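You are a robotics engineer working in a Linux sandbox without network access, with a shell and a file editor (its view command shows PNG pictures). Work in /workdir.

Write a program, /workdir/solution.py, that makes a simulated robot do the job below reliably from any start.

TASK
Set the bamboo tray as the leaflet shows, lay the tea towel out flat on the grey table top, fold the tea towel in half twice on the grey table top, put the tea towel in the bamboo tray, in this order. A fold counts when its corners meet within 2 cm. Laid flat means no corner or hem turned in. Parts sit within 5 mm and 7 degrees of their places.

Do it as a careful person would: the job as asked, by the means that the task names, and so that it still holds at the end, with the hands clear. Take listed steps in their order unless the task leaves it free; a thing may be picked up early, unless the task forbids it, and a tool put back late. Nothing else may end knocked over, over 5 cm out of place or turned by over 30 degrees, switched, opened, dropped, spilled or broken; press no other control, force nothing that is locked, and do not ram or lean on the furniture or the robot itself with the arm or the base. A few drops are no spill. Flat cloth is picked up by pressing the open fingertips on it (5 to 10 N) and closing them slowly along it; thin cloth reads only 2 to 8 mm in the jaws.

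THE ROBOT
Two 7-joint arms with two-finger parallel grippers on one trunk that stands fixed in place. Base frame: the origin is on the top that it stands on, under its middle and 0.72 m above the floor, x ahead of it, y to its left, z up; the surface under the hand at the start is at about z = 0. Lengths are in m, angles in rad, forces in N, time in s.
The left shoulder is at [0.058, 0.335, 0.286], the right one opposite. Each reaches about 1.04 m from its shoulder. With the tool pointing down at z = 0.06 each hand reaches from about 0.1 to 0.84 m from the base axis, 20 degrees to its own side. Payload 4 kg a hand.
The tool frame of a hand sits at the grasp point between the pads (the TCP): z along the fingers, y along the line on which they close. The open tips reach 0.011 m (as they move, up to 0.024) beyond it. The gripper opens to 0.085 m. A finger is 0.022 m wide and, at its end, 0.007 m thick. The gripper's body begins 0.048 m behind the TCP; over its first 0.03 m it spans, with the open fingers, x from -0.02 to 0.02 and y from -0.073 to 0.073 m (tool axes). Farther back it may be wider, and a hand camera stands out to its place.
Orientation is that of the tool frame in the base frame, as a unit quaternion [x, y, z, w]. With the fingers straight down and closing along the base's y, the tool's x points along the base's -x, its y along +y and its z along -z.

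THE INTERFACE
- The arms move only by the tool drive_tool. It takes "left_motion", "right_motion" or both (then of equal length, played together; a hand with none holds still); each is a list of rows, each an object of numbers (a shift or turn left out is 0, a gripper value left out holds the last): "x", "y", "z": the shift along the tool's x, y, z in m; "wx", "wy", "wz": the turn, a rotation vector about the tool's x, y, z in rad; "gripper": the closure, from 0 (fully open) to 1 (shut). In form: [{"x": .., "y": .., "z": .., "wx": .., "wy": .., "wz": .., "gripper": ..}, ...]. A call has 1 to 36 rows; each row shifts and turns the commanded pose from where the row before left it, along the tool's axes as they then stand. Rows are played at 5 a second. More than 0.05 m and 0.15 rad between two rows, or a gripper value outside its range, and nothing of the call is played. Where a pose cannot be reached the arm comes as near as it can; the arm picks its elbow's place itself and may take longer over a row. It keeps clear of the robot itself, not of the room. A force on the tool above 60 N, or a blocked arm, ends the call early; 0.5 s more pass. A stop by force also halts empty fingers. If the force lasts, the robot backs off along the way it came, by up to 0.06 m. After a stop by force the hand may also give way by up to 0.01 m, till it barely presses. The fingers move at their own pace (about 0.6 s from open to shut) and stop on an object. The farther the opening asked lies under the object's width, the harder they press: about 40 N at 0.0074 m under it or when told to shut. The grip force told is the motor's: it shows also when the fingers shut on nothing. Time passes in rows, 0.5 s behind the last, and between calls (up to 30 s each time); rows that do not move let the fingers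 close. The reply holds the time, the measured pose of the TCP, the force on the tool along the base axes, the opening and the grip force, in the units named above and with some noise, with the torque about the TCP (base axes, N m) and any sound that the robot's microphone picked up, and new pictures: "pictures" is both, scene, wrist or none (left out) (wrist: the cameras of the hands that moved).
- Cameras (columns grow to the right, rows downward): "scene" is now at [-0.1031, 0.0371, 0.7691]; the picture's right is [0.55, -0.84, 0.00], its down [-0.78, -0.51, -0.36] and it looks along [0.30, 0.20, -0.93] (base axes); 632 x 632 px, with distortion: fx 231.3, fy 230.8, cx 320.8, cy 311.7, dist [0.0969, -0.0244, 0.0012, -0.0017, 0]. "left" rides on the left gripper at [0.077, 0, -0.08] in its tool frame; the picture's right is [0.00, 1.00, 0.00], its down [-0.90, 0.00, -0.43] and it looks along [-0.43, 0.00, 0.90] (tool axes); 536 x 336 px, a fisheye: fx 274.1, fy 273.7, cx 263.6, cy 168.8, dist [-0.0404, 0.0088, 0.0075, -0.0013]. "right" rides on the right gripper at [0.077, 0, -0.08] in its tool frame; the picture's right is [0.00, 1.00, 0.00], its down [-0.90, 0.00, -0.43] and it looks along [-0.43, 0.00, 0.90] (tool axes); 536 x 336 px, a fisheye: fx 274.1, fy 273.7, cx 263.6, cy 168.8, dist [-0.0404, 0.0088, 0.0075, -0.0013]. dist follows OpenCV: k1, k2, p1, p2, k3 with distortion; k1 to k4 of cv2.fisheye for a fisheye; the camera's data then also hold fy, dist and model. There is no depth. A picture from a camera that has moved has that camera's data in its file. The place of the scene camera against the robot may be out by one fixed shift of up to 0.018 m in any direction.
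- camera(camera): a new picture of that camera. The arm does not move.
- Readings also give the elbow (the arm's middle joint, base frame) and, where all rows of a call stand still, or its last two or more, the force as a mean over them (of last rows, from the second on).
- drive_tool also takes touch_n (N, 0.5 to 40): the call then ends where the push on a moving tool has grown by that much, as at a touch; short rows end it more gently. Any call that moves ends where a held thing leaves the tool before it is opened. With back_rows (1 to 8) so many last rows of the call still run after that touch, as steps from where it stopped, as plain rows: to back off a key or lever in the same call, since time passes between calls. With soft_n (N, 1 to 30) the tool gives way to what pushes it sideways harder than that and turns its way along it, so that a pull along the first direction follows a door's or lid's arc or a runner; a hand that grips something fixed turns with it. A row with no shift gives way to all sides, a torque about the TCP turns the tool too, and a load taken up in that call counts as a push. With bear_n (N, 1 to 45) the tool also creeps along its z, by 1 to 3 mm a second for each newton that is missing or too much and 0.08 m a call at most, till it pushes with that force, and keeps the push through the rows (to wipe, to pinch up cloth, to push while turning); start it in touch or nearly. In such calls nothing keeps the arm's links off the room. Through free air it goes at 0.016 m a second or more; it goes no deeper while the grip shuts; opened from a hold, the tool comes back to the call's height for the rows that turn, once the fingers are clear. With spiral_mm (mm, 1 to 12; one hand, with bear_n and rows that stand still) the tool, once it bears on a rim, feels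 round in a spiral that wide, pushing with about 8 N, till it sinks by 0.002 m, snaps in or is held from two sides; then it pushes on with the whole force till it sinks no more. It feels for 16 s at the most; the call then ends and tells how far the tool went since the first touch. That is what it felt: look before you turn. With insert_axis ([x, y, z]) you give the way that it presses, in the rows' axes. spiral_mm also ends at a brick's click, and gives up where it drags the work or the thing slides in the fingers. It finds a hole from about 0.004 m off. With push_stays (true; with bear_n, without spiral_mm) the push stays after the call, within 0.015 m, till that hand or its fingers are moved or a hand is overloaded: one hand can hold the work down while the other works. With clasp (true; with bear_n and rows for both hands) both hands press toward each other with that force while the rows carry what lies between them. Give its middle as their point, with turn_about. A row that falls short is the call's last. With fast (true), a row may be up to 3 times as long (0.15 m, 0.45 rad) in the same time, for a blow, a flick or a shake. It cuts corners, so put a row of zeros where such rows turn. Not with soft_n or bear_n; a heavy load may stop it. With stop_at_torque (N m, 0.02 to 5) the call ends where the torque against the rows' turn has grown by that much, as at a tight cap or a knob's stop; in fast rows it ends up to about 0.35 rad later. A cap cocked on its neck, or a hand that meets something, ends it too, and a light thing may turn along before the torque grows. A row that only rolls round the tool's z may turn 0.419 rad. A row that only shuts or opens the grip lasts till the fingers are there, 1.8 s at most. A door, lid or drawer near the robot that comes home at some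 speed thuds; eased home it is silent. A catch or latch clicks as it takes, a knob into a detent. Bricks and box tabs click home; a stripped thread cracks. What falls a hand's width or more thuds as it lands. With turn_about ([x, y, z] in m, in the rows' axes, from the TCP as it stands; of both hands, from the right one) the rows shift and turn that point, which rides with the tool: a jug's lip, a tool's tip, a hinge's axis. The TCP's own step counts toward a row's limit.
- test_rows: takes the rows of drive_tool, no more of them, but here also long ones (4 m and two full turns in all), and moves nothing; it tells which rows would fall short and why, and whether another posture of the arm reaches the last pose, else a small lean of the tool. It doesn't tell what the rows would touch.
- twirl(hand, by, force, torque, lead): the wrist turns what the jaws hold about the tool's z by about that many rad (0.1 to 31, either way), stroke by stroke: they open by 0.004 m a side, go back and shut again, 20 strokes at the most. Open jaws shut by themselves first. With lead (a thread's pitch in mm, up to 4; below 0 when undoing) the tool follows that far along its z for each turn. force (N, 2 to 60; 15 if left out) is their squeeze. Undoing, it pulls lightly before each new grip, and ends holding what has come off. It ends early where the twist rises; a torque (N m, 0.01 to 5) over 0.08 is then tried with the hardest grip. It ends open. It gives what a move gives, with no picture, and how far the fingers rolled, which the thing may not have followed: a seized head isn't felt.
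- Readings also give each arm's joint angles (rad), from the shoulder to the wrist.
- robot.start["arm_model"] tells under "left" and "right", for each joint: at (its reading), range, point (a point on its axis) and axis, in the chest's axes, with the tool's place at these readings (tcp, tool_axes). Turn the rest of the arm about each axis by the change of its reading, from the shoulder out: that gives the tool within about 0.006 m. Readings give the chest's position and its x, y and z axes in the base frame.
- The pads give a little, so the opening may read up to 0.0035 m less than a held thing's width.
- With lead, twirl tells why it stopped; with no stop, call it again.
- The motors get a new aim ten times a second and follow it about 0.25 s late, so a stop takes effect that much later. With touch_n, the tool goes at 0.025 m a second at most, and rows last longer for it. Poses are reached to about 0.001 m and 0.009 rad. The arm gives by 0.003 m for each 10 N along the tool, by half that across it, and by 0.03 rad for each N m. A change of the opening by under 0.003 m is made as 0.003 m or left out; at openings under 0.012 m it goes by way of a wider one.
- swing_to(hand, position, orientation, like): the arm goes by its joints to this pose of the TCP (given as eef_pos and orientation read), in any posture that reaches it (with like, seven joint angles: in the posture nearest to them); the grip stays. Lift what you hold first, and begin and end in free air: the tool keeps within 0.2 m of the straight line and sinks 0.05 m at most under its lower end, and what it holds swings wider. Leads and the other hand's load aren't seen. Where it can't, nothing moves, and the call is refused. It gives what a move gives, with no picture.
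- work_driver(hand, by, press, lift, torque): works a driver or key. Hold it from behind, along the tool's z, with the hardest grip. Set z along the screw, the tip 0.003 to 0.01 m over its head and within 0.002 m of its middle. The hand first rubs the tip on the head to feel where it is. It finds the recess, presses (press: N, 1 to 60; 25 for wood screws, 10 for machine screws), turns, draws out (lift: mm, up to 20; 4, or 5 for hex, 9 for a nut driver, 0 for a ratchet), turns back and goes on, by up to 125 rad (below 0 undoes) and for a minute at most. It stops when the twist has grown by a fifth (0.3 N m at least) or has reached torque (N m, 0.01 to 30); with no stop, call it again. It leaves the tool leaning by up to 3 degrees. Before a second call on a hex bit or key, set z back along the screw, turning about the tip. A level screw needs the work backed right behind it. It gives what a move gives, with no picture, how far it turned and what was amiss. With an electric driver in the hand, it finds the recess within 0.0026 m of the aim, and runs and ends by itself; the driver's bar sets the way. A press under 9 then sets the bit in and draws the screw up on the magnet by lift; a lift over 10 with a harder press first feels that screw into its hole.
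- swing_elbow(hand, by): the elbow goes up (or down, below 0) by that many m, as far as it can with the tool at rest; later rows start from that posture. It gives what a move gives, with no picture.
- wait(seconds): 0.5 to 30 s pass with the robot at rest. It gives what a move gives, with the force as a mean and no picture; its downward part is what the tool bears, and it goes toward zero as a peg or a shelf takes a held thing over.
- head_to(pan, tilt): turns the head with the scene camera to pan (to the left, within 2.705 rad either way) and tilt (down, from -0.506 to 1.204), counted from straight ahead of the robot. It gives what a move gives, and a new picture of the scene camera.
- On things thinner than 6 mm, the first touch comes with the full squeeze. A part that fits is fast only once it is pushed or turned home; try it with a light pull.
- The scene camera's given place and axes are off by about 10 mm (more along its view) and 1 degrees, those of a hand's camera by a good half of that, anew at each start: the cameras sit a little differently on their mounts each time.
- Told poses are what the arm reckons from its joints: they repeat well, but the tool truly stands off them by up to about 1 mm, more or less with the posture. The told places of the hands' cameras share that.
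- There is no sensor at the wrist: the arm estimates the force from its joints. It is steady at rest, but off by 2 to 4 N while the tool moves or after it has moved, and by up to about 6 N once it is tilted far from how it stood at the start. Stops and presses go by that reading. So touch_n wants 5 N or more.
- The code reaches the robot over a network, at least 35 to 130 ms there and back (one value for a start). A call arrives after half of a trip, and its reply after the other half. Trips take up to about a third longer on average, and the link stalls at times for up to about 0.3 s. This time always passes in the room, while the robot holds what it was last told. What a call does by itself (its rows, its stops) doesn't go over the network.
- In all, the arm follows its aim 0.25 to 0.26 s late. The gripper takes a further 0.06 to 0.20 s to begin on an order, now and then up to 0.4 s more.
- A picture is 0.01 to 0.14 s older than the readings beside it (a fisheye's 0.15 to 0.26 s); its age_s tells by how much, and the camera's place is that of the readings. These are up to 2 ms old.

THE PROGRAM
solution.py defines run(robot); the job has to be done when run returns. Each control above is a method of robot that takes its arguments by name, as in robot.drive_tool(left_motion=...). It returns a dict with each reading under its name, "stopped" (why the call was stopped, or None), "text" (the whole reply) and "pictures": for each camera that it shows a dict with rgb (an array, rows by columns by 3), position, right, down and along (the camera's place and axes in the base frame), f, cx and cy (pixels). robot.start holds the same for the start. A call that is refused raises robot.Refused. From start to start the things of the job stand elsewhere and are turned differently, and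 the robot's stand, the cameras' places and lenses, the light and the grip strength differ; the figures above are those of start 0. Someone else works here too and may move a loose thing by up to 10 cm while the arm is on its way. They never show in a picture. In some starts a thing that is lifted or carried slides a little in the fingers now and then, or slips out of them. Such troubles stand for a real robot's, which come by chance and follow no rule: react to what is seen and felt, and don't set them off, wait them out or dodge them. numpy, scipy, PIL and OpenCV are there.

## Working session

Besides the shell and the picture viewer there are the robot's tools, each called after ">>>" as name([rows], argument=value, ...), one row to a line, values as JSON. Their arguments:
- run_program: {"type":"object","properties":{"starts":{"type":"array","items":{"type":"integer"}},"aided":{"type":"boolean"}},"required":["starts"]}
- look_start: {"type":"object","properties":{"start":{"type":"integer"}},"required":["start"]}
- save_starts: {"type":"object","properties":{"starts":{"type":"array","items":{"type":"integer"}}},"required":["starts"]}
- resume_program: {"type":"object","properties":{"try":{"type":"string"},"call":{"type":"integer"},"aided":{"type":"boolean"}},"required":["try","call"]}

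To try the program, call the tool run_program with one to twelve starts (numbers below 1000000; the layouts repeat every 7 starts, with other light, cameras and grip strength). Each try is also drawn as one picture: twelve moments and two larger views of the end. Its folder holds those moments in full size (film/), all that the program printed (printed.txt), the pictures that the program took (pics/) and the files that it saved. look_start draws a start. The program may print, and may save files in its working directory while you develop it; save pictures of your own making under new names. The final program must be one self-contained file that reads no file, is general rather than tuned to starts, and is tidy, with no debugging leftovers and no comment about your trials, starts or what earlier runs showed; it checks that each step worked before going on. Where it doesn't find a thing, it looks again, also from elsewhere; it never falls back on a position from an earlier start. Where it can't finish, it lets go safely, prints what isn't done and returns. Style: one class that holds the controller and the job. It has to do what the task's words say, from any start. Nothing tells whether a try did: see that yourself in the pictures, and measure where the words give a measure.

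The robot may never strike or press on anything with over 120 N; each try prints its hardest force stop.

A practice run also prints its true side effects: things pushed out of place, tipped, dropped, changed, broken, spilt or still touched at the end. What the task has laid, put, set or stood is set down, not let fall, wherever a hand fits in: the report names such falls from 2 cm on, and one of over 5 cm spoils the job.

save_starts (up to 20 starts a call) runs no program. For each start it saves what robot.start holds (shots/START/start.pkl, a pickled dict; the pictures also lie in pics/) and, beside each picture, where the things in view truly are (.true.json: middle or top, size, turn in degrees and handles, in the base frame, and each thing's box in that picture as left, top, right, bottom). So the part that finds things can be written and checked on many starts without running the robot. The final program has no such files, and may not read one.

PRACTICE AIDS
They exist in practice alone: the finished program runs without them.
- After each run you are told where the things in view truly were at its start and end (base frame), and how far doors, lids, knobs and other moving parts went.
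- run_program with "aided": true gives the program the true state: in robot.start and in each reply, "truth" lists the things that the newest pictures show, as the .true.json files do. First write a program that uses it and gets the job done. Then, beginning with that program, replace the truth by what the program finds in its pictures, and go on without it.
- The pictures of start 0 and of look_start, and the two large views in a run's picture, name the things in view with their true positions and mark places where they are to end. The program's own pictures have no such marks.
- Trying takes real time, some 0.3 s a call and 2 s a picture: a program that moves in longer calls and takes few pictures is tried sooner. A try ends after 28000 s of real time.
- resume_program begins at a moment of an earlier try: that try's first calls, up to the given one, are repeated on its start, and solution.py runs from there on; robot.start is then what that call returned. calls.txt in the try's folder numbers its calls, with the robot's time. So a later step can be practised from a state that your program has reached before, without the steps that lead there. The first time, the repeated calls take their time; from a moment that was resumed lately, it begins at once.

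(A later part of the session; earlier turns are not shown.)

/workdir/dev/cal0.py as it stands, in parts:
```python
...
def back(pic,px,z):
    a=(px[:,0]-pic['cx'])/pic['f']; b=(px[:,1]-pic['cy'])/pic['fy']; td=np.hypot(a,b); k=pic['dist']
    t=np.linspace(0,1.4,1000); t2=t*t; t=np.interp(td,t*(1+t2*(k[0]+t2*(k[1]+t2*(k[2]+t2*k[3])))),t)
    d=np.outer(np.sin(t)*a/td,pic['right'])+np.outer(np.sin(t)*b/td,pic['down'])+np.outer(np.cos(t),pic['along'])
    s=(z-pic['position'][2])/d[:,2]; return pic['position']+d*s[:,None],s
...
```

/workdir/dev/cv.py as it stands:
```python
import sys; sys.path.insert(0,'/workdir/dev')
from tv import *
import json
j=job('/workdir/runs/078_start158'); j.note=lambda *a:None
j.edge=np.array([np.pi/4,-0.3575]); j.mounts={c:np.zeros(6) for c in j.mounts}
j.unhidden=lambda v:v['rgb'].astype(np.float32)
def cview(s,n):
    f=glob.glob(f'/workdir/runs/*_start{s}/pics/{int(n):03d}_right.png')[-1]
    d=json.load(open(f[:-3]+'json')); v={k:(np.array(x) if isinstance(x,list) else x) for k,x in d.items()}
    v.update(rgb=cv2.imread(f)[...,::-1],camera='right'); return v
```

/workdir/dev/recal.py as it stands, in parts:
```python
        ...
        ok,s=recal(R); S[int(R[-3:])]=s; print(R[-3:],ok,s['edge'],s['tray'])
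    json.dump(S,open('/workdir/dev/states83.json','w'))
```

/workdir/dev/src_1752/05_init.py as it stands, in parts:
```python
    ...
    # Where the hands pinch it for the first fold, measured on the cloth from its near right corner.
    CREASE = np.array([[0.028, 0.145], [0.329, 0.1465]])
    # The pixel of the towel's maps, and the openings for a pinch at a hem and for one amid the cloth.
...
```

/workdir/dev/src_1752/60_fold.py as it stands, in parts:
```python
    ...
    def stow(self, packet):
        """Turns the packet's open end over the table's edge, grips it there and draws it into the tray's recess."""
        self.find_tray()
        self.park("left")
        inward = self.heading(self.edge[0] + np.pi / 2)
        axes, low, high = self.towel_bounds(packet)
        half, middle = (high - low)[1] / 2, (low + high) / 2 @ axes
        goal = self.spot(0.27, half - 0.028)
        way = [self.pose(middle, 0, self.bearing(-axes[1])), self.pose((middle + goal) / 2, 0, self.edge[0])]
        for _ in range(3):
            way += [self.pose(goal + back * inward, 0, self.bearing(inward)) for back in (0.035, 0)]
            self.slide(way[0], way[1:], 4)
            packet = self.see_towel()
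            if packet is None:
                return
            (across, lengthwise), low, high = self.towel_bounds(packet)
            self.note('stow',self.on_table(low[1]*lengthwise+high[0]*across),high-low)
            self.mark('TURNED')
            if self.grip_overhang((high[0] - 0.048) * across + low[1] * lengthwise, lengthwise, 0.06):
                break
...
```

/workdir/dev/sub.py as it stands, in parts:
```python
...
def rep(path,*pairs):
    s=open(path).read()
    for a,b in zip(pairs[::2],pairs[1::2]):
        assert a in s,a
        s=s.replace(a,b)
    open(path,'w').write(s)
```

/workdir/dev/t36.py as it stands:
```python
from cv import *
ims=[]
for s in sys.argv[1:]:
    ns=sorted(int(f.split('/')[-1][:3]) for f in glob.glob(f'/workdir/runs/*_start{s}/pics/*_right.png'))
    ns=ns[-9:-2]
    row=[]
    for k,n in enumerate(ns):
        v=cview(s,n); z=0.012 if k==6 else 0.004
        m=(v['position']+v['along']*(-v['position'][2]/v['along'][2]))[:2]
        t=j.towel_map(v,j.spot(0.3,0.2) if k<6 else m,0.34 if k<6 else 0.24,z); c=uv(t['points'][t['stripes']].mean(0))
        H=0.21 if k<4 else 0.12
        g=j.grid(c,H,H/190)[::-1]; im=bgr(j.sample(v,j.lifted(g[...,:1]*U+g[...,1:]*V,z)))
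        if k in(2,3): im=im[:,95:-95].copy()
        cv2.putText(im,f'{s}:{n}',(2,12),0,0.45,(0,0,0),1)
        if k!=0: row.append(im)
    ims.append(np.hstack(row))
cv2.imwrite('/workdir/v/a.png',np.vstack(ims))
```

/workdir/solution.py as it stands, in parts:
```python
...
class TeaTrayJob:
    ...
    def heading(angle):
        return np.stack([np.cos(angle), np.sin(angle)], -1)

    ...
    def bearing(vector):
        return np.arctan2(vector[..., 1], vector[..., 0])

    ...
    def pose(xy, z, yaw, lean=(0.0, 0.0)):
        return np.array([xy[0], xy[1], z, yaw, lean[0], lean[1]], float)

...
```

```bash
cd /workdir; cat > /tmp/e.py <<'E'
import sys; sys.path.insert(0,'/workdir/dev')
from sub import rep
rep('src/05_init.py','[[0.028, 0.145], [0.329, 0.1465]]','[[0.028, 0.1445], [0.328, 0.144]]')
rep('src/60_fold.py',
'''        """Turns the packet's open end over the table's edge, grips it there and draws it into the tray's recess."""
''','''        """Turns the packet's open end over the table's edge, grips it there and draws it into the tray's recess.

        The top layer runs ahead of the others, so the turn goes a little too far, and back.
        """
''',
'''        inward = self.heading(self.edge[0] + np.pi / 2)
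        axes, low''','''        inward = self.edge[0] + np.pi / 2
        axes, low''',
'''            way += [self.pose(goal + back * inward, 0, self.bearing(inward)) for back in (0.035, 0)]
''','''            way += [self.pose(goal + 0.04 * self.heading(inward - 0.5), 0, inward + 0.3), self.pose(goal, 0, inward)]
''')
E
python3 /tmp/e.py; ./mk.sh; diff dev/final_1752.py solution.py; grep -n "inward" solution.py | tail -8; awk 'length>120' solution.py | wc -l
```

```text
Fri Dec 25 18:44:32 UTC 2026
48c48
<     CREASE = np.array([[0.028, 0.145], [0.329, 0.1465]])
---
>     CREASE = np.array([[0.028, 0.1445], [0.328, 0.144]])
1417c1417,1420
<         """Turns the packet's open end over the table's edge, grips it there and draws it into the tray's recess."""
---
>         """Turns the packet's open end over the table's edge, grips it there and draws it into the tray's recess.
> 
>         The top layer runs ahead of the others, so the turn goes a little too far, and back.
>         """
1420c1423
<         inward = self.heading(self.edge[0] + np.pi / 2)
---
>         inward = self.edge[0] + np.pi / 2
1426c1429
<             way += [self.pose(goal + back * inward, 0, self.bearing(inward)) for back in (0.035, 0)]
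---
>             way += [self.pose(goal + 0.04 * self.heading(inward - 0.5), 0, inward + 0.3), self.pose(goal, 0, inward)]
1250:                          [(inward + 0.05, 0.39), (inward + 0.05, z), (inward - 0.11, z), (0.06, 0.075), (0, 0.036)])
1270:        along, inward = self.on_table(self.towel_corners(towel, self.margins(towel))).T
1271:        return 0.1 < along.min() < along.max() < 0.507 and 0 < inward.min() < inward.max() < 0.4 \
1272:            and np.ptp(along) > np.ptp(inward) + 0.04
1378:    def at_edge(self, point, way, inward):
1380:        return point + way * (inward - self.on_table(point)[1]) / (way @ self.heading(self.edge[0] + np.pi / 2))
1423:        inward = self.edge[0] + np.pi / 2
1429:            way += [self.pose(goal + 0.04 * self.heading(inward - 0.5), 0, inward + 0.3), self.pose(goal, 0, inward)]
0
```

>>> run_program(starts=[194,195,196,197,198,199,200,201,202,203,204,205], aided=false)

```text
start 194: the program ran to its end; ended at 687 s after 367 calls; force stops 0; side effects: none; picture: runs/088_start194/film.png
truly, at the start (base frame, m): brewing cup middle [0.388, 0.118, 0.037], turned 35.0 degrees; steel infuser middle [0.258, 0.025, 0.032], turned 35.0 degrees; china lid middle [0.379, 0.01, 0.021], turned 35.0 degrees; tasting bowl middle [0.306, -0.042, 0.027], turned 35.0 degrees; sample jar middle [0.446, 0.054, 0.032], turned 35.0 degrees; sand timer middle [0.32, 0.075, 0.042], turned 35.0 degrees; tea towel middle [0.588, 0.655, 0.017], its own corners [[0.648, 0.542, 0.001], [0.746, 0.611, 0.001], [0.558, 0.821, 0.001], [0.446, 0.727, 0.001]], 43% lying open; grey table top top [0.235, 0.289, 0.0], turned -135.0 degrees; bamboo tray top [0.589, 0.309, 0.006], turned 45.0 degrees; short parts board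 middle [0.346, 0.039, 0.003], turned 35.0 degrees; tasting leaflet middle [0.223, 0.575, 0.133], turned 53.0 degrees; bamboo tray middle [0.56, 0.338, 0.012], turned 45.0 degrees
truly, at the end (base frame, m): brewing cup middle [0.414, 0.354, 0.037], turned 64.0 degrees; steel infuser middle [0.413, 0.354, 0.052], turned 92.0 degrees; china lid middle [0.414, 0.354, 0.086], turned 67.0 degrees; tasting bowl middle [0.468, 0.41, 0.027], turned 64.0 degrees; sample jar middle [0.517, 0.457, 0.032], turned 60.0 degrees; sand timer middle [0.554, 0.496, 0.042], turned 63.0 degrees; tea towel middle [0.578, 0.312, 0.011], its own corners [[0.561, 0.207, 0.012], [0.549, 0.207, 0.01], [0.553, 0.206, 0.009], [0.547, 0.212, 0.007]], 28% lying open; grey table top top [0.235, 0.289, 0.0], turned -135.0 degrees; bamboo tray top [0.589, 0.309, 0.006], turned 45.0 degrees; bamboo tray middle [0.56, 0.338, 0.012], turned 45.0 degrees; tasting leaflet middle [0.223, 0.575, 0.133], turned 53.0 degrees

start 195: the program ran to its end; ended at 836 s after 402 calls; force stops 0; side effects: none; picture: runs/088_start195/film.png
truly, at the start (base frame, m): brewing cup middle [0.402, 0.113, 0.037], turned 34.0 degrees; steel infuser middle [0.27, 0.023, 0.032], turned 34.0 degrees; china lid middle [0.391, 0.006, 0.021], turned 34.0 degrees; tasting bowl middle [0.316, -0.045, 0.027], turned 34.0 degrees; sample jar middle [0.458, 0.048, 0.032], turned 34.0 degrees; sand timer middle [0.333, 0.072, 0.042], turned 34.0 degrees; tea towel middle [0.589, 0.655, 0.017], its own corners [[0.648, 0.542, 0.001], [0.747, 0.611, 0.001], [0.558, 0.821, 0.001], [0.446, 0.727, 0.001]], 43% lying open; grey table top top [0.235, 0.288, 0.0], turned -135.0 degrees; bamboo tray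 top [0.589, 0.309, 0.006], turned 45.0 degrees; tasting leaflet middle [0.207, 0.612, 0.133], turned 45.0 degrees; short parts board middle [0.359, 0.035, 0.003], turned 34.0 degrees; bamboo tray middle [0.56, 0.338, 0.012], turned 45.0 degrees
truly, at the end (base frame, m): brewing cup middle [0.414, 0.355, 0.037], turned 62.0 degrees; steel infuser middle [0.414, 0.354, 0.052], turned 24.0 degrees; china lid middle [0.415, 0.353, 0.086], turned 62.0 degrees; tasting bowl middle [0.472, 0.409, 0.027], turned 63.0 degrees; sample jar middle [0.519, 0.455, 0.032], turned 62.0 degrees; sand timer middle [0.556, 0.493, 0.042], turned 62.0 degrees; tea towel middle [0.572, 0.296, 0.014], its own corners [[0.55, 0.196, 0.013], [0.543, 0.191, 0.01], [0.54, 0.189, 0.007], [0.569, 0.24, 0.007]], 27% lying open; grey table top top [0.235, 0.288, 0.0], turned -135.0 degrees; bamboo tray top [0.589, 0.307, 0.006], turned 44.0 degrees; bamboo tray middle [0.56, 0.336, 0.012], turned 44.0 degrees; tasting leaflet middle [0.207, 0.612, 0.133], turned 45.0 degrees

start 196: the program ran to its end; ended at 692 s after 368 calls; force stops 0; side effects: none; picture: runs/088_start196/film.png
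truly, at the start (base frame, m): brewing cup middle [0.418, 0.117, 0.037], turned 32.0 degrees; steel infuser middle [0.283, 0.031, 0.032], turned 32.0 degrees; china lid middle [0.403, 0.01, 0.021], turned 32.0 degrees; tasting bowl middle [0.327, -0.038, 0.027], turned 32.0 degrees; sample jar middle [0.472, 0.051, 0.032], turned 32.0 degrees; sand timer middle [0.348, 0.079, 0.042], turned 32.0 degrees; tea towel middle [0.588, 0.655, 0.017], its own corners [[0.648, 0.542, 0.001], [0.746, 0.611, 0.001], [0.558, 0.821, 0.001], [0.446, 0.727, 0.001]], 43% lying open; grey table top top [0.235, 0.289, 0.0], turned -135.0 degrees; bamboo tray top [0.589, 0.309, 0.006], turned 45.0 degrees; short parts board middle [0.372, 0.041, 0.003], turned 32.0 degrees; tasting leaflet middle [0.189, 0.602, 0.133], turned 45.0 degrees; bamboo tray middle [0.56, 0.338, 0.012], turned 45.0 degrees
truly, at the end (base frame, m): brewing cup middle [0.412, 0.354, 0.037], turned 61.0 degrees; steel infuser middle [0.413, 0.354, 0.052], turned 81.0 degrees; china lid middle [0.414, 0.355, 0.086], turned 61.0 degrees; tasting bowl middle [0.469, 0.41, 0.027], turned 61.0 degrees; sample jar middle [0.516, 0.458, 0.032], turned 61.0 degrees; sand timer middle [0.554, 0.496, 0.042], turned 61.0 degrees; tea towel middle [0.579, 0.31, 0.011], its own corners [[0.562, 0.207, 0.018], [0.552, 0.206, 0.011], [0.557, 0.203, 0.007], [0.551, 0.207, 0.007]], 28% lying open; grey table top top [0.235, 0.289, 0.0], turned -135.0 degrees; bamboo tray top [0.589, 0.309, 0.006], turned 45.0 degrees; bamboo tray middle [0.56, 0.338, 0.012], turned 45.0 degrees; tasting leaflet middle [0.189, 0.602, 0.133], turned 45.0 degrees

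start 197: the program ran to its end; ended at 773 s after 386 calls; force stops 0; side effects: none; picture: runs/088_start197/film.png
truly, at the start (base frame, m): brewing cup middle [0.396, 0.122, 0.037], turned 40.0 degrees; steel infuser middle [0.274, 0.019, 0.032], turned 40.0 degrees; china lid middle [0.396, 0.014, 0.021], turned 40.0 degrees; tasting bowl middle [0.327, -0.044, 0.027], turned 40.0 degrees; sample jar middle [0.459, 0.064, 0.032], turned 40.0 degrees; sand timer middle [0.332, 0.074, 0.042], turned 40.0 degrees; tea towel middle [0.588, 0.655, 0.017], its own corners [[0.648, 0.542, 0.001], [0.746, 0.611, 0.001], [0.558, 0.821, 0.001], [0.446, 0.727, 0.001]], 43% lying open; grey table top top [0.235, 0.289, 0.0], turned -135.0 degrees; bamboo tray top [0.589, 0.309, 0.006], turned 45.0 degrees; short parts board middle [0.361, 0.04, 0.003], turned 40.0 degrees; tasting leaflet middle [0.227, 0.585, 0.133], turned 46.0 degrees; bamboo tray middle [0.56, 0.338, 0.012], turned 45.0 degrees
truly, at the end (base frame, m): brewing cup middle [0.414, 0.353, 0.037], turned 69.0 degrees; steel infuser middle [0.413, 0.353, 0.052], turned 89.0 degrees; china lid middle [0.414, 0.353, 0.086], turned 69.0 degrees; tasting bowl middle [0.469, 0.409, 0.027], turned 69.0 degrees; sample jar middle [0.518, 0.457, 0.032], turned 69.0 degrees; sand timer middle [0.555, 0.494, 0.042], turned 69.0 degrees; tea towel middle [0.58, 0.308, 0.011], its own corners [[0.562, 0.202, 0.011], [0.558, 0.202, 0.01], [0.557, 0.202, 0.009], [0.554, 0.208, 0.007]], 27% lying open; grey table top top [0.235, 0.289, 0.0], turned -135.0 degrees; bamboo tray top [0.589, 0.309, 0.006], turned 45.0 degrees; bamboo tray middle [0.56, 0.338, 0.012], turned 45.0 degrees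; tasting leaflet middle [0.227, 0.585, 0.133], turned 46.0 degrees

start 198: the program ran to its end; ended at 704 s after 381 calls; force stops 0; side effects: none; picture: runs/088_start198/film.png
truly, at the start (base frame, m): brewing cup middle [0.408, 0.128, 0.037], turned 36.0 degrees; steel infuser middle [0.279, 0.033, 0.032], turned 36.0 degrees; china lid middle [0.4, 0.02, 0.021], turned 36.0 degrees; tasting bowl middle [0.328, -0.033, 0.027], turned 36.0 degrees; sample jar middle [0.467, 0.065, 0.032], turned 36.0 degrees; sand timer middle [0.341, 0.084, 0.042], turned 36.0 degrees; tea towel middle [0.589, 0.655, 0.017], its own corners [[0.648, 0.542, 0.001], [0.747, 0.611, 0.001], [0.558, 0.821, 0.001], [0.446, 0.727, 0.001]], 43% lying open; grey table top top [0.235, 0.288, 0.0], turned -135.0 degrees; bamboo tray top [0.589, 0.309, 0.006], turned 45.0 degrees; short parts board middle [0.367, 0.048, 0.003], turned 36.0 degrees; tasting leaflet middle [0.219, 0.565, 0.133], turned 40.0 degrees; bamboo tray middle [0.56, 0.338, 0.012], turned 45.0 degrees
truly, at the end (base frame, m): brewing cup middle [0.414, 0.354, 0.037], turned 64.0 degrees; steel infuser middle [0.413, 0.353, 0.052], turned 8.0 degrees; china lid middle [0.413, 0.354, 0.086], turned 64.0 degrees; tasting bowl middle [0.47, 0.41, 0.027], turned 68.0 degrees; sample jar middle [0.517, 0.458, 0.032], turned 65.0 degrees; sand timer middle [0.555, 0.496, 0.042], turned 66.0 degrees; tea towel middle [0.576, 0.309, 0.014], its own corners [[0.548, 0.207, 0.018], [0.555, 0.197, 0.01], [0.561, 0.201, 0.008], [0.561, 0.21, 0.007]], 26% lying open; grey table top top [0.235, 0.288, 0.0], turned -135.0 degrees; bamboo tray top [0.589, 0.309, 0.006], turned 45.0 degrees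; bamboo tray middle [0.56, 0.338, 0.012], turned 45.0 degrees; tasting leaflet middle [0.219, 0.565, 0.133], turned 40.0 degrees

start 199: the program ran to its end; ended at 791 s after 415 calls; force stops 0; side effects: none; picture: runs/088_start199/film.png
truly, at the start (base frame, m): brewing cup middle [0.368, 0.116, 0.037], turned 48.0 degrees; steel infuser middle [0.261, -0.003, 0.032], turned 48.0 degrees; china lid middle [0.382, 0.009, 0.021], turned 48.0 degrees; tasting bowl middle [0.322, -0.058, 0.027], turned 48.0 degrees; sample jar middle [0.438, 0.066, 0.032], turned 48.0 degrees; sand timer middle [0.311, 0.06, 0.042], turned 48.0 degrees; tea towel middle [0.588, 0.655, 0.017], its own corners [[0.648, 0.542, 0.001], [0.746, 0.611, 0.001], [0.558, 0.821, 0.001], [0.446, 0.727, 0.001]], 43% lying open; grey table top top [0.235, 0.289, 0.0], turned -135.0 degrees; bamboo tray top [0.589, 0.309, 0.006], turned 45.0 degrees; tasting leaflet middle [0.204, 0.595, 0.133], turned 58.0 degrees; short parts board middle [0.344, 0.03, 0.003], turned 48.0 degrees; bamboo tray middle [0.56, 0.338, 0.012], turned 45.0 degrees
truly, at the end (base frame, m): brewing cup middle [0.413, 0.354, 0.037], turned 79.0 degrees; steel infuser middle [0.413, 0.354, 0.052], turned 87.0 degrees; china lid middle [0.412, 0.355, 0.086], turned 76.0 degrees; tasting bowl middle [0.468, 0.411, 0.027], turned 76.0 degrees; sample jar middle [0.517, 0.459, 0.032], turned 74.0 degrees; sand timer middle [0.553, 0.496, 0.042], turned 106.0 degrees; tea towel middle [0.574, 0.307, 0.012], its own corners [[0.553, 0.198, 0.015], [0.547, 0.198, 0.014], [0.552, 0.204, 0.011], [0.55, 0.21, 0.007]], 27% lying open; grey table top top [0.235, 0.289, 0.0], turned -135.0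 degrees; bamboo tray top [0.589, 0.31, 0.006], turned 45.0 degrees; bamboo tray middle [0.56, 0.339, 0.012], turned 45.0 degrees; tasting leaflet middle [0.204, 0.595, 0.133], turned 58.0 degrees

start 200: the program ran to its end; ended at 681 s after 367 calls; force stops 0; side effects: none; picture: runs/088_start200/film.png
truly, at the start (base frame, m): brewing cup middle [0.408, 0.124, 0.037], turned 40.0 degrees; steel infuser middle [0.286, 0.02, 0.032], turned 40.0 degrees; china lid middle [0.408, 0.016, 0.021], turned 40.0 degrees; tasting bowl middle [0.339, -0.042, 0.027], turned 40.0 degrees; sample jar middle [0.471, 0.065, 0.032], turned 40.0 degrees; sand timer middle [0.344, 0.076, 0.042], turned 40.0 degrees; tea towel middle [0.588, 0.655, 0.017], its own corners [[0.648, 0.542, 0.001], [0.746, 0.611, 0.001], [0.558, 0.821, 0.001], [0.446, 0.727, 0.001]], 43% lying open; grey table top top [0.235, 0.289, 0.0], turned -135.0 degrees; bamboo tray top [0.589, 0.309, 0.006], turned 45.0 degrees; short parts board middle [0.373, 0.041, 0.003], turned 40.0 degrees; tasting leaflet middle [0.189, 0.62, 0.133], turned 41.0 degrees; bamboo tray middle [0.56, 0.338, 0.012], turned 45.0 degrees
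truly, at the end (base frame, m): brewing cup middle [0.413, 0.353, 0.037], turned 70.0 degrees; steel infuser middle [0.413, 0.353, 0.052], turned 90.0 degrees; china lid middle [0.414, 0.352, 0.086], turned 70.0 degrees; tasting bowl middle [0.47, 0.409, 0.027], turned 70.0 degrees; sample jar middle [0.518, 0.458, 0.032], turned 69.0 degrees; sand timer middle [0.554, 0.495, 0.042], turned 69.0 degrees; tea towel middle [0.58, 0.304, 0.012], its own corners [[0.565, 0.2, 0.016], [0.554, 0.197, 0.01], [0.557, 0.199, 0.008], [0.548, 0.206, 0.007]], 27% lying open; grey table top top [0.235, 0.289, 0.0], turned -135.0 degrees; bamboo tray top [0.589, 0.309, 0.006], turned 45.0 degrees; bamboo tray middle [0.56, 0.338, 0.012], turned 45.0 degrees; tasting leaflet middle [0.189, 0.62, 0.133], turned 41.0 degrees

start 201: the program ran to its end; ended at 763 s after 386 calls; force stops 0; side effects: none; picture: runs/088_start201/film.png
truly, at the start (base frame, m): brewing cup middle [0.388, 0.118, 0.037], turned 35.0 degrees; steel infuser middle [0.258, 0.025, 0.032], turned 35.0 degrees; china lid middle [0.379, 0.01, 0.021], turned 35.0 degrees; tasting bowl middle [0.306, -0.042, 0.027], turned 35.0 degrees; sample jar middle [0.446, 0.054, 0.032], turned 35.0 degrees; sand timer middle [0.32, 0.075, 0.042], turned 35.0 degrees; tea towel middle [0.588, 0.655, 0.017], its own corners [[0.648, 0.542, 0.001], [0.746, 0.611, 0.001], [0.558, 0.821, 0.001], [0.446, 0.727, 0.001]], 43% lying open; grey table top top [0.235, 0.289, 0.0], turned -135.0 degrees; bamboo tray top [0.589, 0.309, 0.006], turned 45.0 degrees; short parts board middle [0.346, 0.039, 0.003], turned 35.0 degrees; tasting leaflet middle [0.223, 0.575, 0.133], turned 53.0 degrees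; bamboo tray middle [0.56, 0.338, 0.012], turned 45.0 degrees
truly, at the end (base frame, m): brewing cup middle [0.414, 0.354, 0.037], turned 59.0 degrees; steel infuser middle [0.414, 0.353, 0.052], turned 84.0 degrees; china lid middle [0.415, 0.353, 0.086], turned 64.0 degrees; tasting bowl middle [0.469, 0.408, 0.027], turned 64.0 degrees; sample jar middle [0.518, 0.458, 0.032], turned 64.0 degrees; sand timer middle [0.555, 0.495, 0.042], turned 65.0 degrees; tea towel middle [0.576, 0.312, 0.012], its own corners [[0.56, 0.21, 0.011], [0.555, 0.208, 0.011], [0.552, 0.204, 0.01], [0.546, 0.209, 0.007]], 28% lying open; grey table top top [0.235, 0.289, 0.0], turned -135.0 degrees; bamboo tray top [0.589, 0.309, 0.006], turned 45.0 degrees; bamboo tray middle [0.56, 0.338, 0.012], turned 45.0 degrees; tasting leaflet middle [0.223, 0.575, 0.133], turned 53.0 degrees

start 202: the program ran to its end; ended at 706 s after 371 calls; force stops 0; side effects: none; picture: runs/088_start202/film.png
truly, at the start (base frame, m): brewing cup middle [0.402, 0.113, 0.037], turned 34.0 degrees; steel infuser middle [0.27, 0.023, 0.032], turned 34.0 degrees; china lid middle [0.391, 0.006, 0.021], turned 34.0 degrees; tasting bowl middle [0.316, -0.045, 0.027], turned 34.0 degrees; sample jar middle [0.458, 0.048, 0.032], turned 34.0 degrees; sand timer middle [0.333, 0.072, 0.042], turned 34.0 degrees; tea towel middle [0.588, 0.655, 0.017], its own corners [[0.648, 0.542, 0.001], [0.746, 0.611, 0.001], [0.558, 0.821, 0.001], [0.446, 0.727, 0.001]], 43% lying open; grey table top top [0.235, 0.289, 0.0], turned -135.0 degrees; bamboo tray top [0.589, 0.309, 0.006], turned 45.0 degrees; short parts board middle [0.359, 0.035, 0.003], turned 34.0 degrees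; tasting leaflet middle [0.206, 0.612, 0.133], turned 45.0 degrees; bamboo tray middle [0.56, 0.338, 0.012], turned 45.0 degrees
truly, at the end (base frame, m): brewing cup middle [0.413, 0.355, 0.037], turned 62.0 degrees; steel infuser middle [0.412, 0.355, 0.052], turned 83.0 degrees; china lid middle [0.412, 0.355, 0.086], turned 63.0 degrees; tasting bowl middle [0.469, 0.41, 0.027], turned 63.0 degrees; sample jar middle [0.517, 0.458, 0.032], turned 63.0 degrees; sand timer middle [0.554, 0.496, 0.042], turned 63.0 degrees; tea towel middle [0.577, 0.31, 0.011], its own corners [[0.559, 0.205, 0.014], [0.552, 0.203, 0.013], [0.553, 0.205, 0.007], [0.548, 0.209, 0.007]], 27% lying open; grey table top top [0.235, 0.289, 0.0], turned -135.0 degrees; bamboo tray top [0.589, 0.309, 0.006], turned 45.0 degrees; bamboo tray middle [0.56, 0.338, 0.012], turned 45.0 degrees; tasting leaflet middle [0.206, 0.612, 0.133], turned 45.0 degrees

start 203: the program ran to its end; ended at 724 s after 386 calls; force stops 0; side effects: none; picture: runs/088_start203/film.png
truly, at the start (base frame, m): brewing cup middle [0.418, 0.117, 0.037], turned 32.0 degrees; steel infuser middle [0.283, 0.031, 0.032], turned 32.0 degrees; china lid middle [0.403, 0.01, 0.021], turned 32.0 degrees; tasting bowl middle [0.327, -0.038, 0.027], turned 32.0 degrees; sample jar middle [0.472, 0.051, 0.032], turned 32.0 degrees; sand timer middle [0.348, 0.079, 0.042], turned 32.0 degrees; tea towel middle [0.588, 0.655, 0.017], its own corners [[0.648, 0.542, 0.001], [0.746, 0.611, 0.001], [0.558, 0.821, 0.001], [0.446, 0.727, 0.001]], 43% lying open; grey table top top [0.235, 0.289, 0.0], turned -135.0 degrees; bamboo tray top [0.589, 0.309, 0.006], turned 45.0 degrees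; tasting leaflet middle [0.189, 0.602, 0.133], turned 45.0 degrees; short parts board middle [0.372, 0.041, 0.003], turned 32.0 degrees; bamboo tray middle [0.56, 0.338, 0.012], turned 45.0 degrees
truly, at the end (base frame, m): brewing cup middle [0.415, 0.353, 0.037], turned 57.0 degrees; steel infuser middle [0.414, 0.353, 0.052], turned 90.0 degrees; china lid middle [0.414, 0.352, 0.086], turned 61.0 degrees; tasting bowl middle [0.469, 0.408, 0.027], turned 61.0 degrees; sample jar middle [0.518, 0.457, 0.032], turned 60.0 degrees; sand timer middle [0.555, 0.493, 0.042], turned 61.0 degrees; tea towel middle [0.579, 0.309, 0.011], its own corners [[0.557, 0.206, 0.017], [0.554, 0.204, 0.013], [0.557, 0.202, 0.008], [0.555, 0.208, 0.007]], 27% lying open; grey table top top [0.235, 0.289, 0.0], turned -135.0 degrees; bamboo tray top [0.589, 0.308, 0.006], turned 45.0 degrees; bamboo tray middle [0.56, 0.337, 0.012], turned 45.0 degrees; tasting leaflet middle [0.189, 0.602, 0.133], turned 45.0 degrees

start 204: the program ran to its end; ended at 704 s after 368 calls; force stops 0; side effects: none; picture: runs/088_start204/film.png
truly, at the start (base frame, m): brewing cup middle [0.396, 0.122, 0.037], turned 40.0 degrees; steel infuser middle [0.274, 0.019, 0.032], turned 40.0 degrees; china lid middle [0.396, 0.014, 0.021], turned 40.0 degrees; tasting bowl middle [0.327, -0.044, 0.027], turned 40.0 degrees; sample jar middle [0.459, 0.064, 0.032], turned 40.0 degrees; sand timer middle [0.332, 0.074, 0.042], turned 40.0 degrees; tea towel middle [0.588, 0.655, 0.017], its own corners [[0.648, 0.542, 0.001], [0.746, 0.611, 0.001], [0.558, 0.821, 0.001], [0.446, 0.727, 0.001]], 43% lying open; grey table top top [0.235, 0.289, 0.0], turned -135.0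 degrees; bamboo tray top [0.589, 0.309, 0.006], turned 45.0 degrees; short parts board middle [0.361, 0.04, 0.003], turned 40.0 degrees; bamboo tray middle [0.56, 0.338, 0.012], turned 45.0 degrees; tasting leaflet middle [0.227, 0.585, 0.133], turned 46.0 degrees
truly, at the end (base frame, m): brewing cup middle [0.413, 0.354, 0.037], turned 68.0 degrees; steel infuser middle [0.413, 0.353, 0.052], turned 89.0 degrees; china lid middle [0.414, 0.353, 0.086], turned 69.0 degrees; tasting bowl middle [0.468, 0.409, 0.027], turned 69.0 degrees; sample jar middle [0.518, 0.457, 0.032], turned 69.0 degrees; sand timer middle [0.553, 0.495, 0.042], turned 69.0 degrees; tea towel middle [0.578, 0.312, 0.011], its own corners [[0.56, 0.206, 0.011], [0.554, 0.207, 0.01], [0.555, 0.205, 0.009], [0.552, 0.213, 0.007]], 27% lying open; grey table top top [0.235, 0.289, 0.0], turned -135.0 degrees; bamboo tray top [0.589, 0.309, 0.006], turned 45.0 degrees; bamboo tray middle [0.56, 0.338, 0.012], turned 45.0 degrees; tasting leaflet middle [0.227, 0.585, 0.133], turned 46.0 degrees

start 205: the program ran to its end; ended at 685 s after 376 calls; force stops 0; side effects: none; picture: runs/088_start205/film.png
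truly, at the start (base frame, m): brewing cup middle [0.408, 0.128, 0.037], turned 36.0 degrees; steel infuser middle [0.279, 0.033, 0.032], turned 36.0 degrees; china lid middle [0.4, 0.02, 0.021], turned 36.0 degrees; tasting bowl middle [0.328, -0.033, 0.027], turned 36.0 degrees; sample jar middle [0.467, 0.065, 0.032], turned 36.0 degrees; sand timer middle [0.341, 0.084, 0.042], turned 36.0 degrees; tea towel middle [0.589, 0.655, 0.017], its own corners [[0.648, 0.542, 0.001], [0.747, 0.611, 0.001], [0.558, 0.821, 0.001], [0.446, 0.727, 0.001]], 43% lying open; grey table top top [0.235, 0.288, 0.0], turned -135.0 degrees; bamboo tray top [0.589, 0.309, 0.006], turned 45.0 degrees; short parts board middle [0.367, 0.048, 0.003], turned 36.0 degrees; tasting leaflet middle [0.219, 0.565, 0.133], turned 40.0 degrees; bamboo tray middle [0.56, 0.338, 0.012], turned 45.0 degrees
truly, at the end (base frame, m): brewing cup middle [0.414, 0.353, 0.037], turned 65.0 degrees; steel infuser middle [0.413, 0.352, 0.052], turned 85.0 degrees; china lid middle [0.413, 0.352, 0.086], turned 65.0 degrees; tasting bowl middle [0.469, 0.408, 0.027], turned 65.0 degrees; sample jar middle [0.518, 0.457, 0.032], turned 65.0 degrees; sand timer middle [0.555, 0.494, 0.042], turned 66.0 degrees; tea towel middle [0.579, 0.309, 0.012], its own corners [[0.56, 0.205, 0.014], [0.553, 0.206, 0.012], [0.556, 0.201, 0.011], [0.552, 0.208, 0.007]], 27% lying open; grey table top top [0.235, 0.288, 0.0], turned -135.0 degrees; bamboo tray top [0.589, 0.309, 0.006], turned 45.0 degrees; bamboo tray middle [0.56, 0.338, 0.012], turned 45.0 degrees; tasting leaflet middle [0.219, 0.565, 0.133], turned 40.0 degrees
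```

```bash
cd /workdir; cp solution.py dev/final_1844.py; rm -rf dev/src_1844; cp -r src dev/src_1844; cat runs/088_start*/printed.txt | head; cd dev; python3 t36.py 195 198 200 199; sed -n '318,385p' ../runs/088_start195/calls.txt | cut -c1-70 | tr '\n' ';'
```

```text
318 666.9 s drive_tool;319 668.0 s wait;320 668.1 s camera;321 671.9 s drive_tool;322 674.4 s drive_tool;323 675.4 s drive_tool;324 676.5 s drive_tool;325 677.5 s drive_tool;326 678.7 s drive_tool;327 681.8 s drive_tool;328 682.9 s wait;329 683.0 s camera;330 684.2 s drive_tool;331 688.2 s drive_tool;332 690.0 s drive_tool;333 691.6 s drive_tool;334 692.4 s drive_tool;335 694.5 s drive_tool;336 695.3 s drive_tool;337 696.2 s drive_tool;338 704.1 s drive_tool;339 705.4 s drive_tool;340 707.0 s drive_tool;341 708.8 s drive_tool;342 710.6 s drive_tool;343 712.0 s drive_tool;344 713.3 s drive_tool;345 716.3 s drive_tool;346 717.4 s wait;347 717.5 s camera;348 720.2 s drive_tool;349 721.4 s wait;350 721.5 s camera;351 724.4 s drive_tool;352 728.8 s drive_tool;353 731.3 s drive_tool;354 732.3 s drive_tool;355 740.1 s drive_tool;356 743.4 s drive_tool;357 744.5 s drive_tool;358 745.8 s drive_tool;359 749.1 s drive_tool;360 750.2 s wait;361 750.3 s camera;362 751.3 s drive_tool;363 755.2 s drive_tool;364 756.7 s drive_tool;365 758.5 s drive_tool;366 759.3 s drive_tool;367 761.9 s drive_tool;368 762.7 s drive_tool;369 763.5 s drive_tool;370 769.4 s drive_tool;371 773.6 s drive_tool;372 775.0 s drive_tool;373 776.3 s drive_tool;374 777.9 s drive_tool;375 781.6 s drive_tool;376 782.7 s wait;377 782.8 s camera;378 783.7 s drive_tool;379 787.1 s drive_tool;380 788.2 s wait;381 788.5 s camera;382 791.8 s drive_tool;383 794.1 s drive_tool;384 795.1 s drive_tool;385 798.8 s drive_tool;
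```

View /workdir/v/a.png

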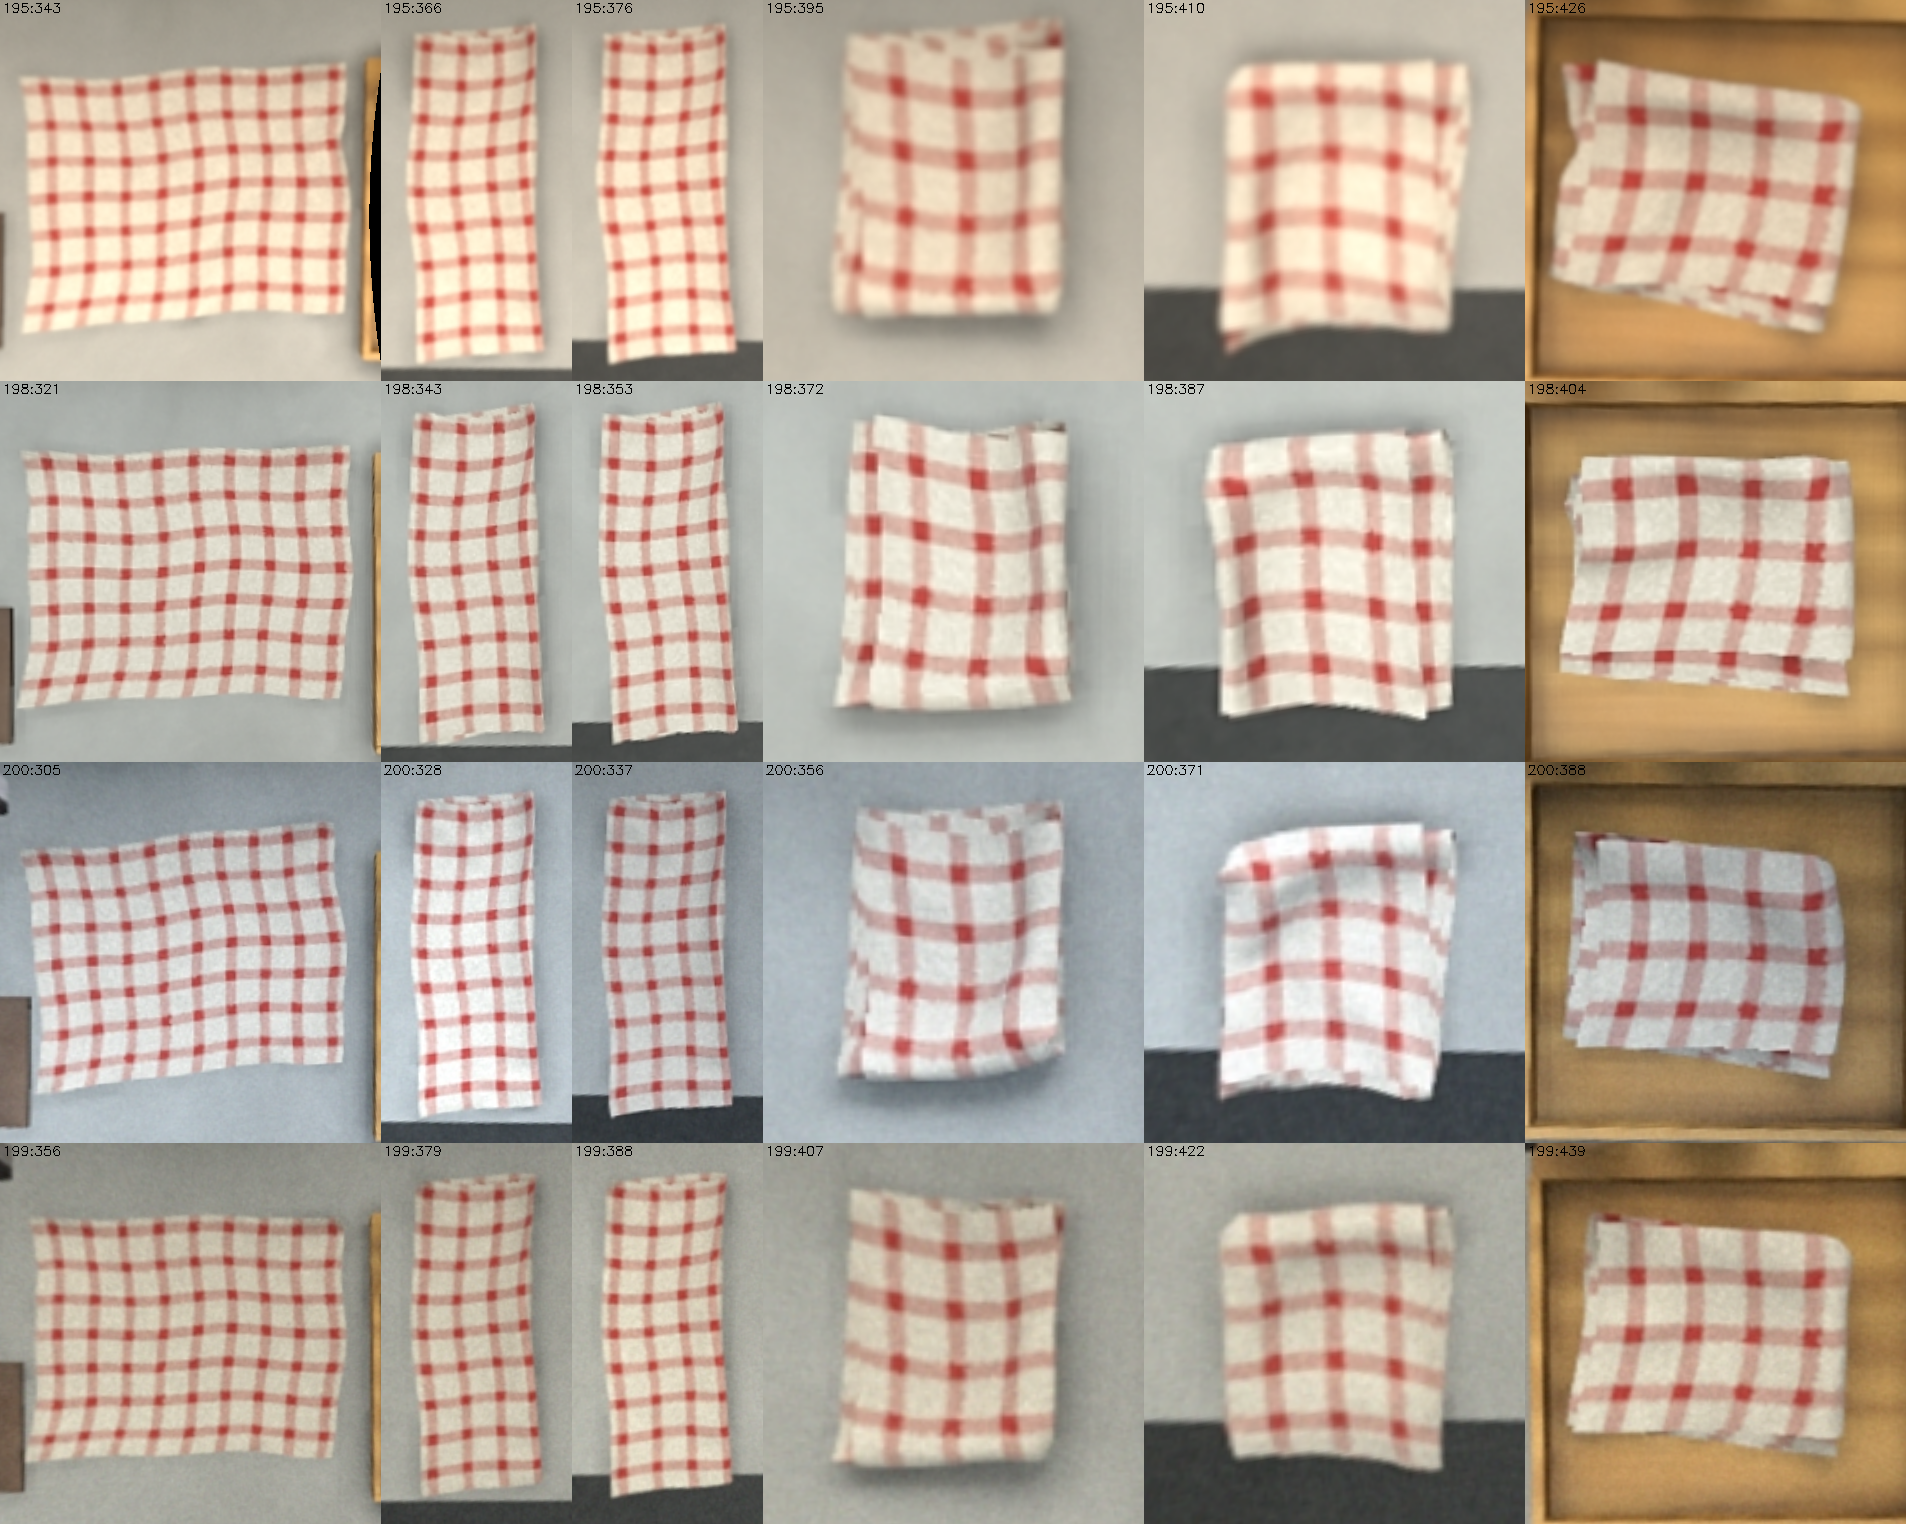

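View /workdir/runs/088_start195/film.png

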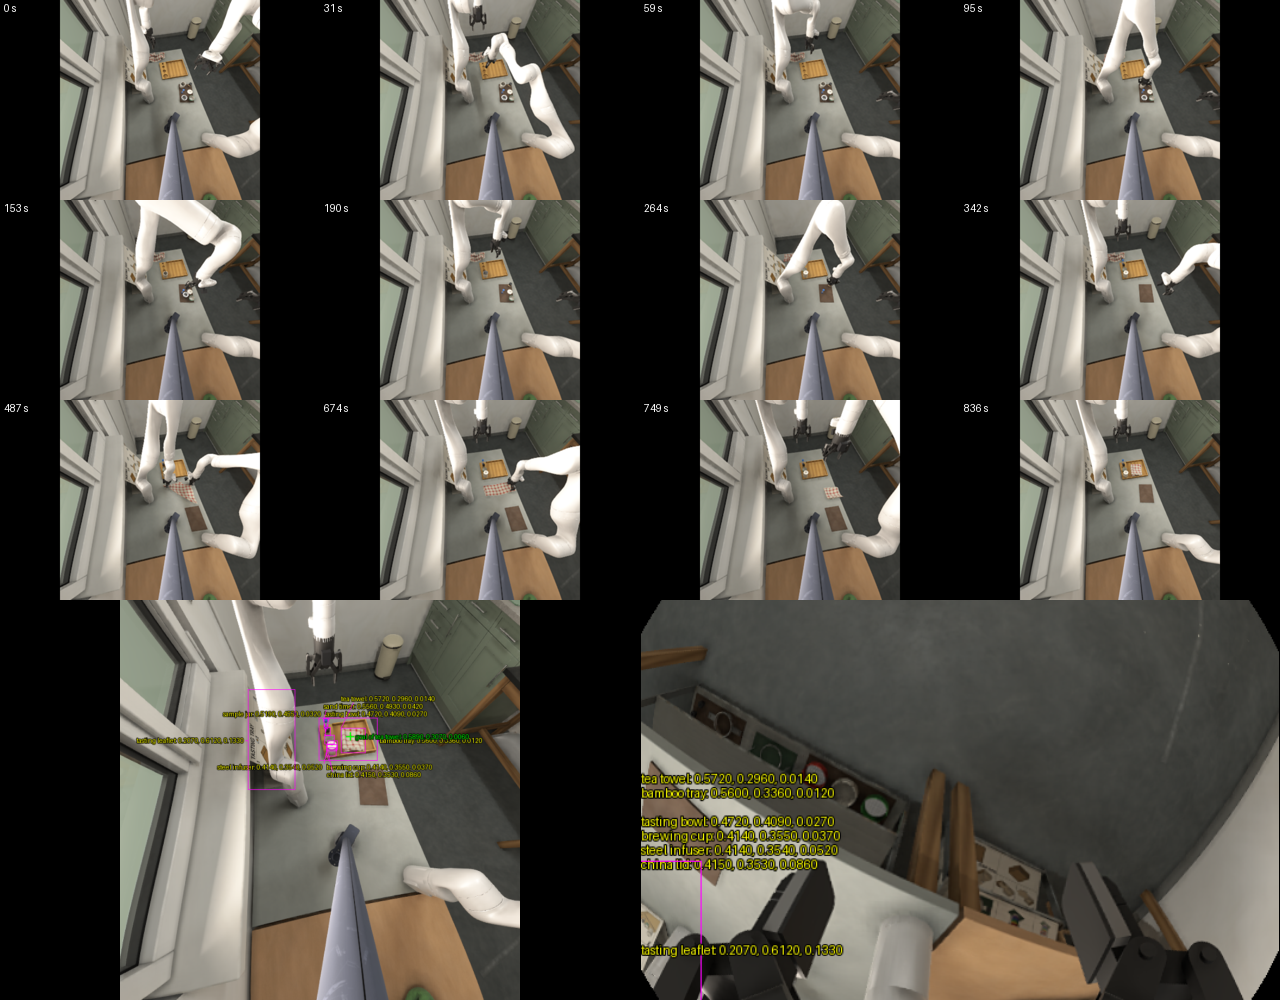

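```bash
cd /workdir/dev; python3 t36.py 194 196 197 201; cp ../v/a.png ../v/b.png; python3 t36.py 202 203 204 205; cd ..; cmp solution.py runs/088_start205/solution.py && echo same; grep -n -i -E "truth|open\(|pickle|debug|mark\(|note\(|trial|start [0-9]|print\(|^class |^def |^import|^from" solution.py; python3 -m pyflakes solution.py 2>&1 | head; sed -n 1,22p solution.py; grep -n "#" solution.py | grep -v -- "-----" ; python3 - <<'E'
import numpy as np, itertools
C={194:[[561,207,12],[549,207,10],[553,206,9],[547,212,7]],195:[[550,196,13],[543,191,10],[540,189,7],[569,240,7]],196:[[562,207,18],[552,206,11],[557,203,7],[551,207,7]],197:[[562,202,11],[558,202,10],[557,202,9],[554,208,7]],198:[[548,207,18],[555,197,10],[561,201,8],[561,210,7]],199:[[553,198,15],[547,198,14],[552,204,11],[550,210,7]],200:[[565,200,16],[554,197,10],[557,199,8],[548,206,7]],201:[[560,210,11],[555,208,11],[552,204,10],[546,209,7]],202:[[559,205,14],[552,203,13],[553,205,7],[548,209,7]],203:[[557,206,17],[554,204,13],[557,202,8],[555,208,7]],204:[[560,206,11],[554,207,10],[555,205,9],[552,213,7]],205:[[560,205,14],[553,206,12],[556,201,11],[552,208,7]]}
for s,c in C.items():
    c=np.array(c); d=c[:,None]-c; print(s,np.linalg.norm(d,axis=-1).max().round(1),np.linalg.norm(d[...,:2],axis=-1).max().round(1))
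E
```

```text
same
6:from itertools import combinations, takewhile
8:import cv2
9:import numpy as np
10:from scipy import ndimage
11:from scipy.optimize import least_squares
12:from scipy.sparse.csgraph import connected_components
13:from scipy.spatial.transform import Rotation
19:class TeaTrayJob:
948:    def lies_open(self, towel):
1185:        liked, options = self.heading(self.edge[0] + np.pi / 4 * (1 if self.lies_open(towel) else -1)), []
1268:        if not self.lies_open(towel):
1290:                    if self.lies_open(towel) and max(map(np.max, self.turned_in(towel))) < allowed:
1565:            print(f"Not done: {undone} ({trouble}).")
1577:def run(robot):
python3.13: No module named pyflakes
"""Sets a tea tasting tray as its leaflet shows, then spreads, folds and stows the tea towel.

A pose is [x, y, z, yaw, lean_x, lean_y] in the base frame: the fingers point down, the hand's
camera stands out toward yaw, and the fingertips are tipped along the lean vector (rad).
"""
from itertools import combinations, takewhile

import cv2
import numpy as np
from scipy import ndimage
from scipy.optimize import least_squares
from scipy.sparse.csgraph import connected_components
from scipy.spatial.transform import Rotation

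UP = np.array([0.0, 0.0, 1.0])
HANDS = ("left", "right")


class TeaTrayJob:
    WRIST = 0.31

    # The tray in its own axes: half sides, heights, and the wells from the largest to the smallest.
22:    # The tray in its own axes: half sides, heights, and the wells from the largest to the smallest.
30:    # The parts in the leaflet's order. A part is known by the circles (rings) that it shows at the
31:    # height rim; it is gripped with the fingertips depth below its top, and ends with its foot at seat.
45:    # The towel's stripes cross in a lattice of this pitch and count, and run on to a hem by one of these margins.
47:    # Where the hands pinch it for the first fold, measured on the cloth from its near right corner.
49:    # The pixel of the towel's maps, and the openings for a pinch at a hem and for one amid the cloth.
51:    # After so many seconds of work the towel isn't laid out again.
981:        # The lattice may have run on over a lower layer, by a whole pitch.
194 15.7 14.9
195 58.7 58.7
196 15.6 11.0
197 10.8 10.0
198 17.5 14.3
199 14.7 12.4
200 20.1 18.0
201 14.6 14.0
202 13.6 11.7
203 10.4 6.3
204 11.4 10.6
205 11.0 8.5
```

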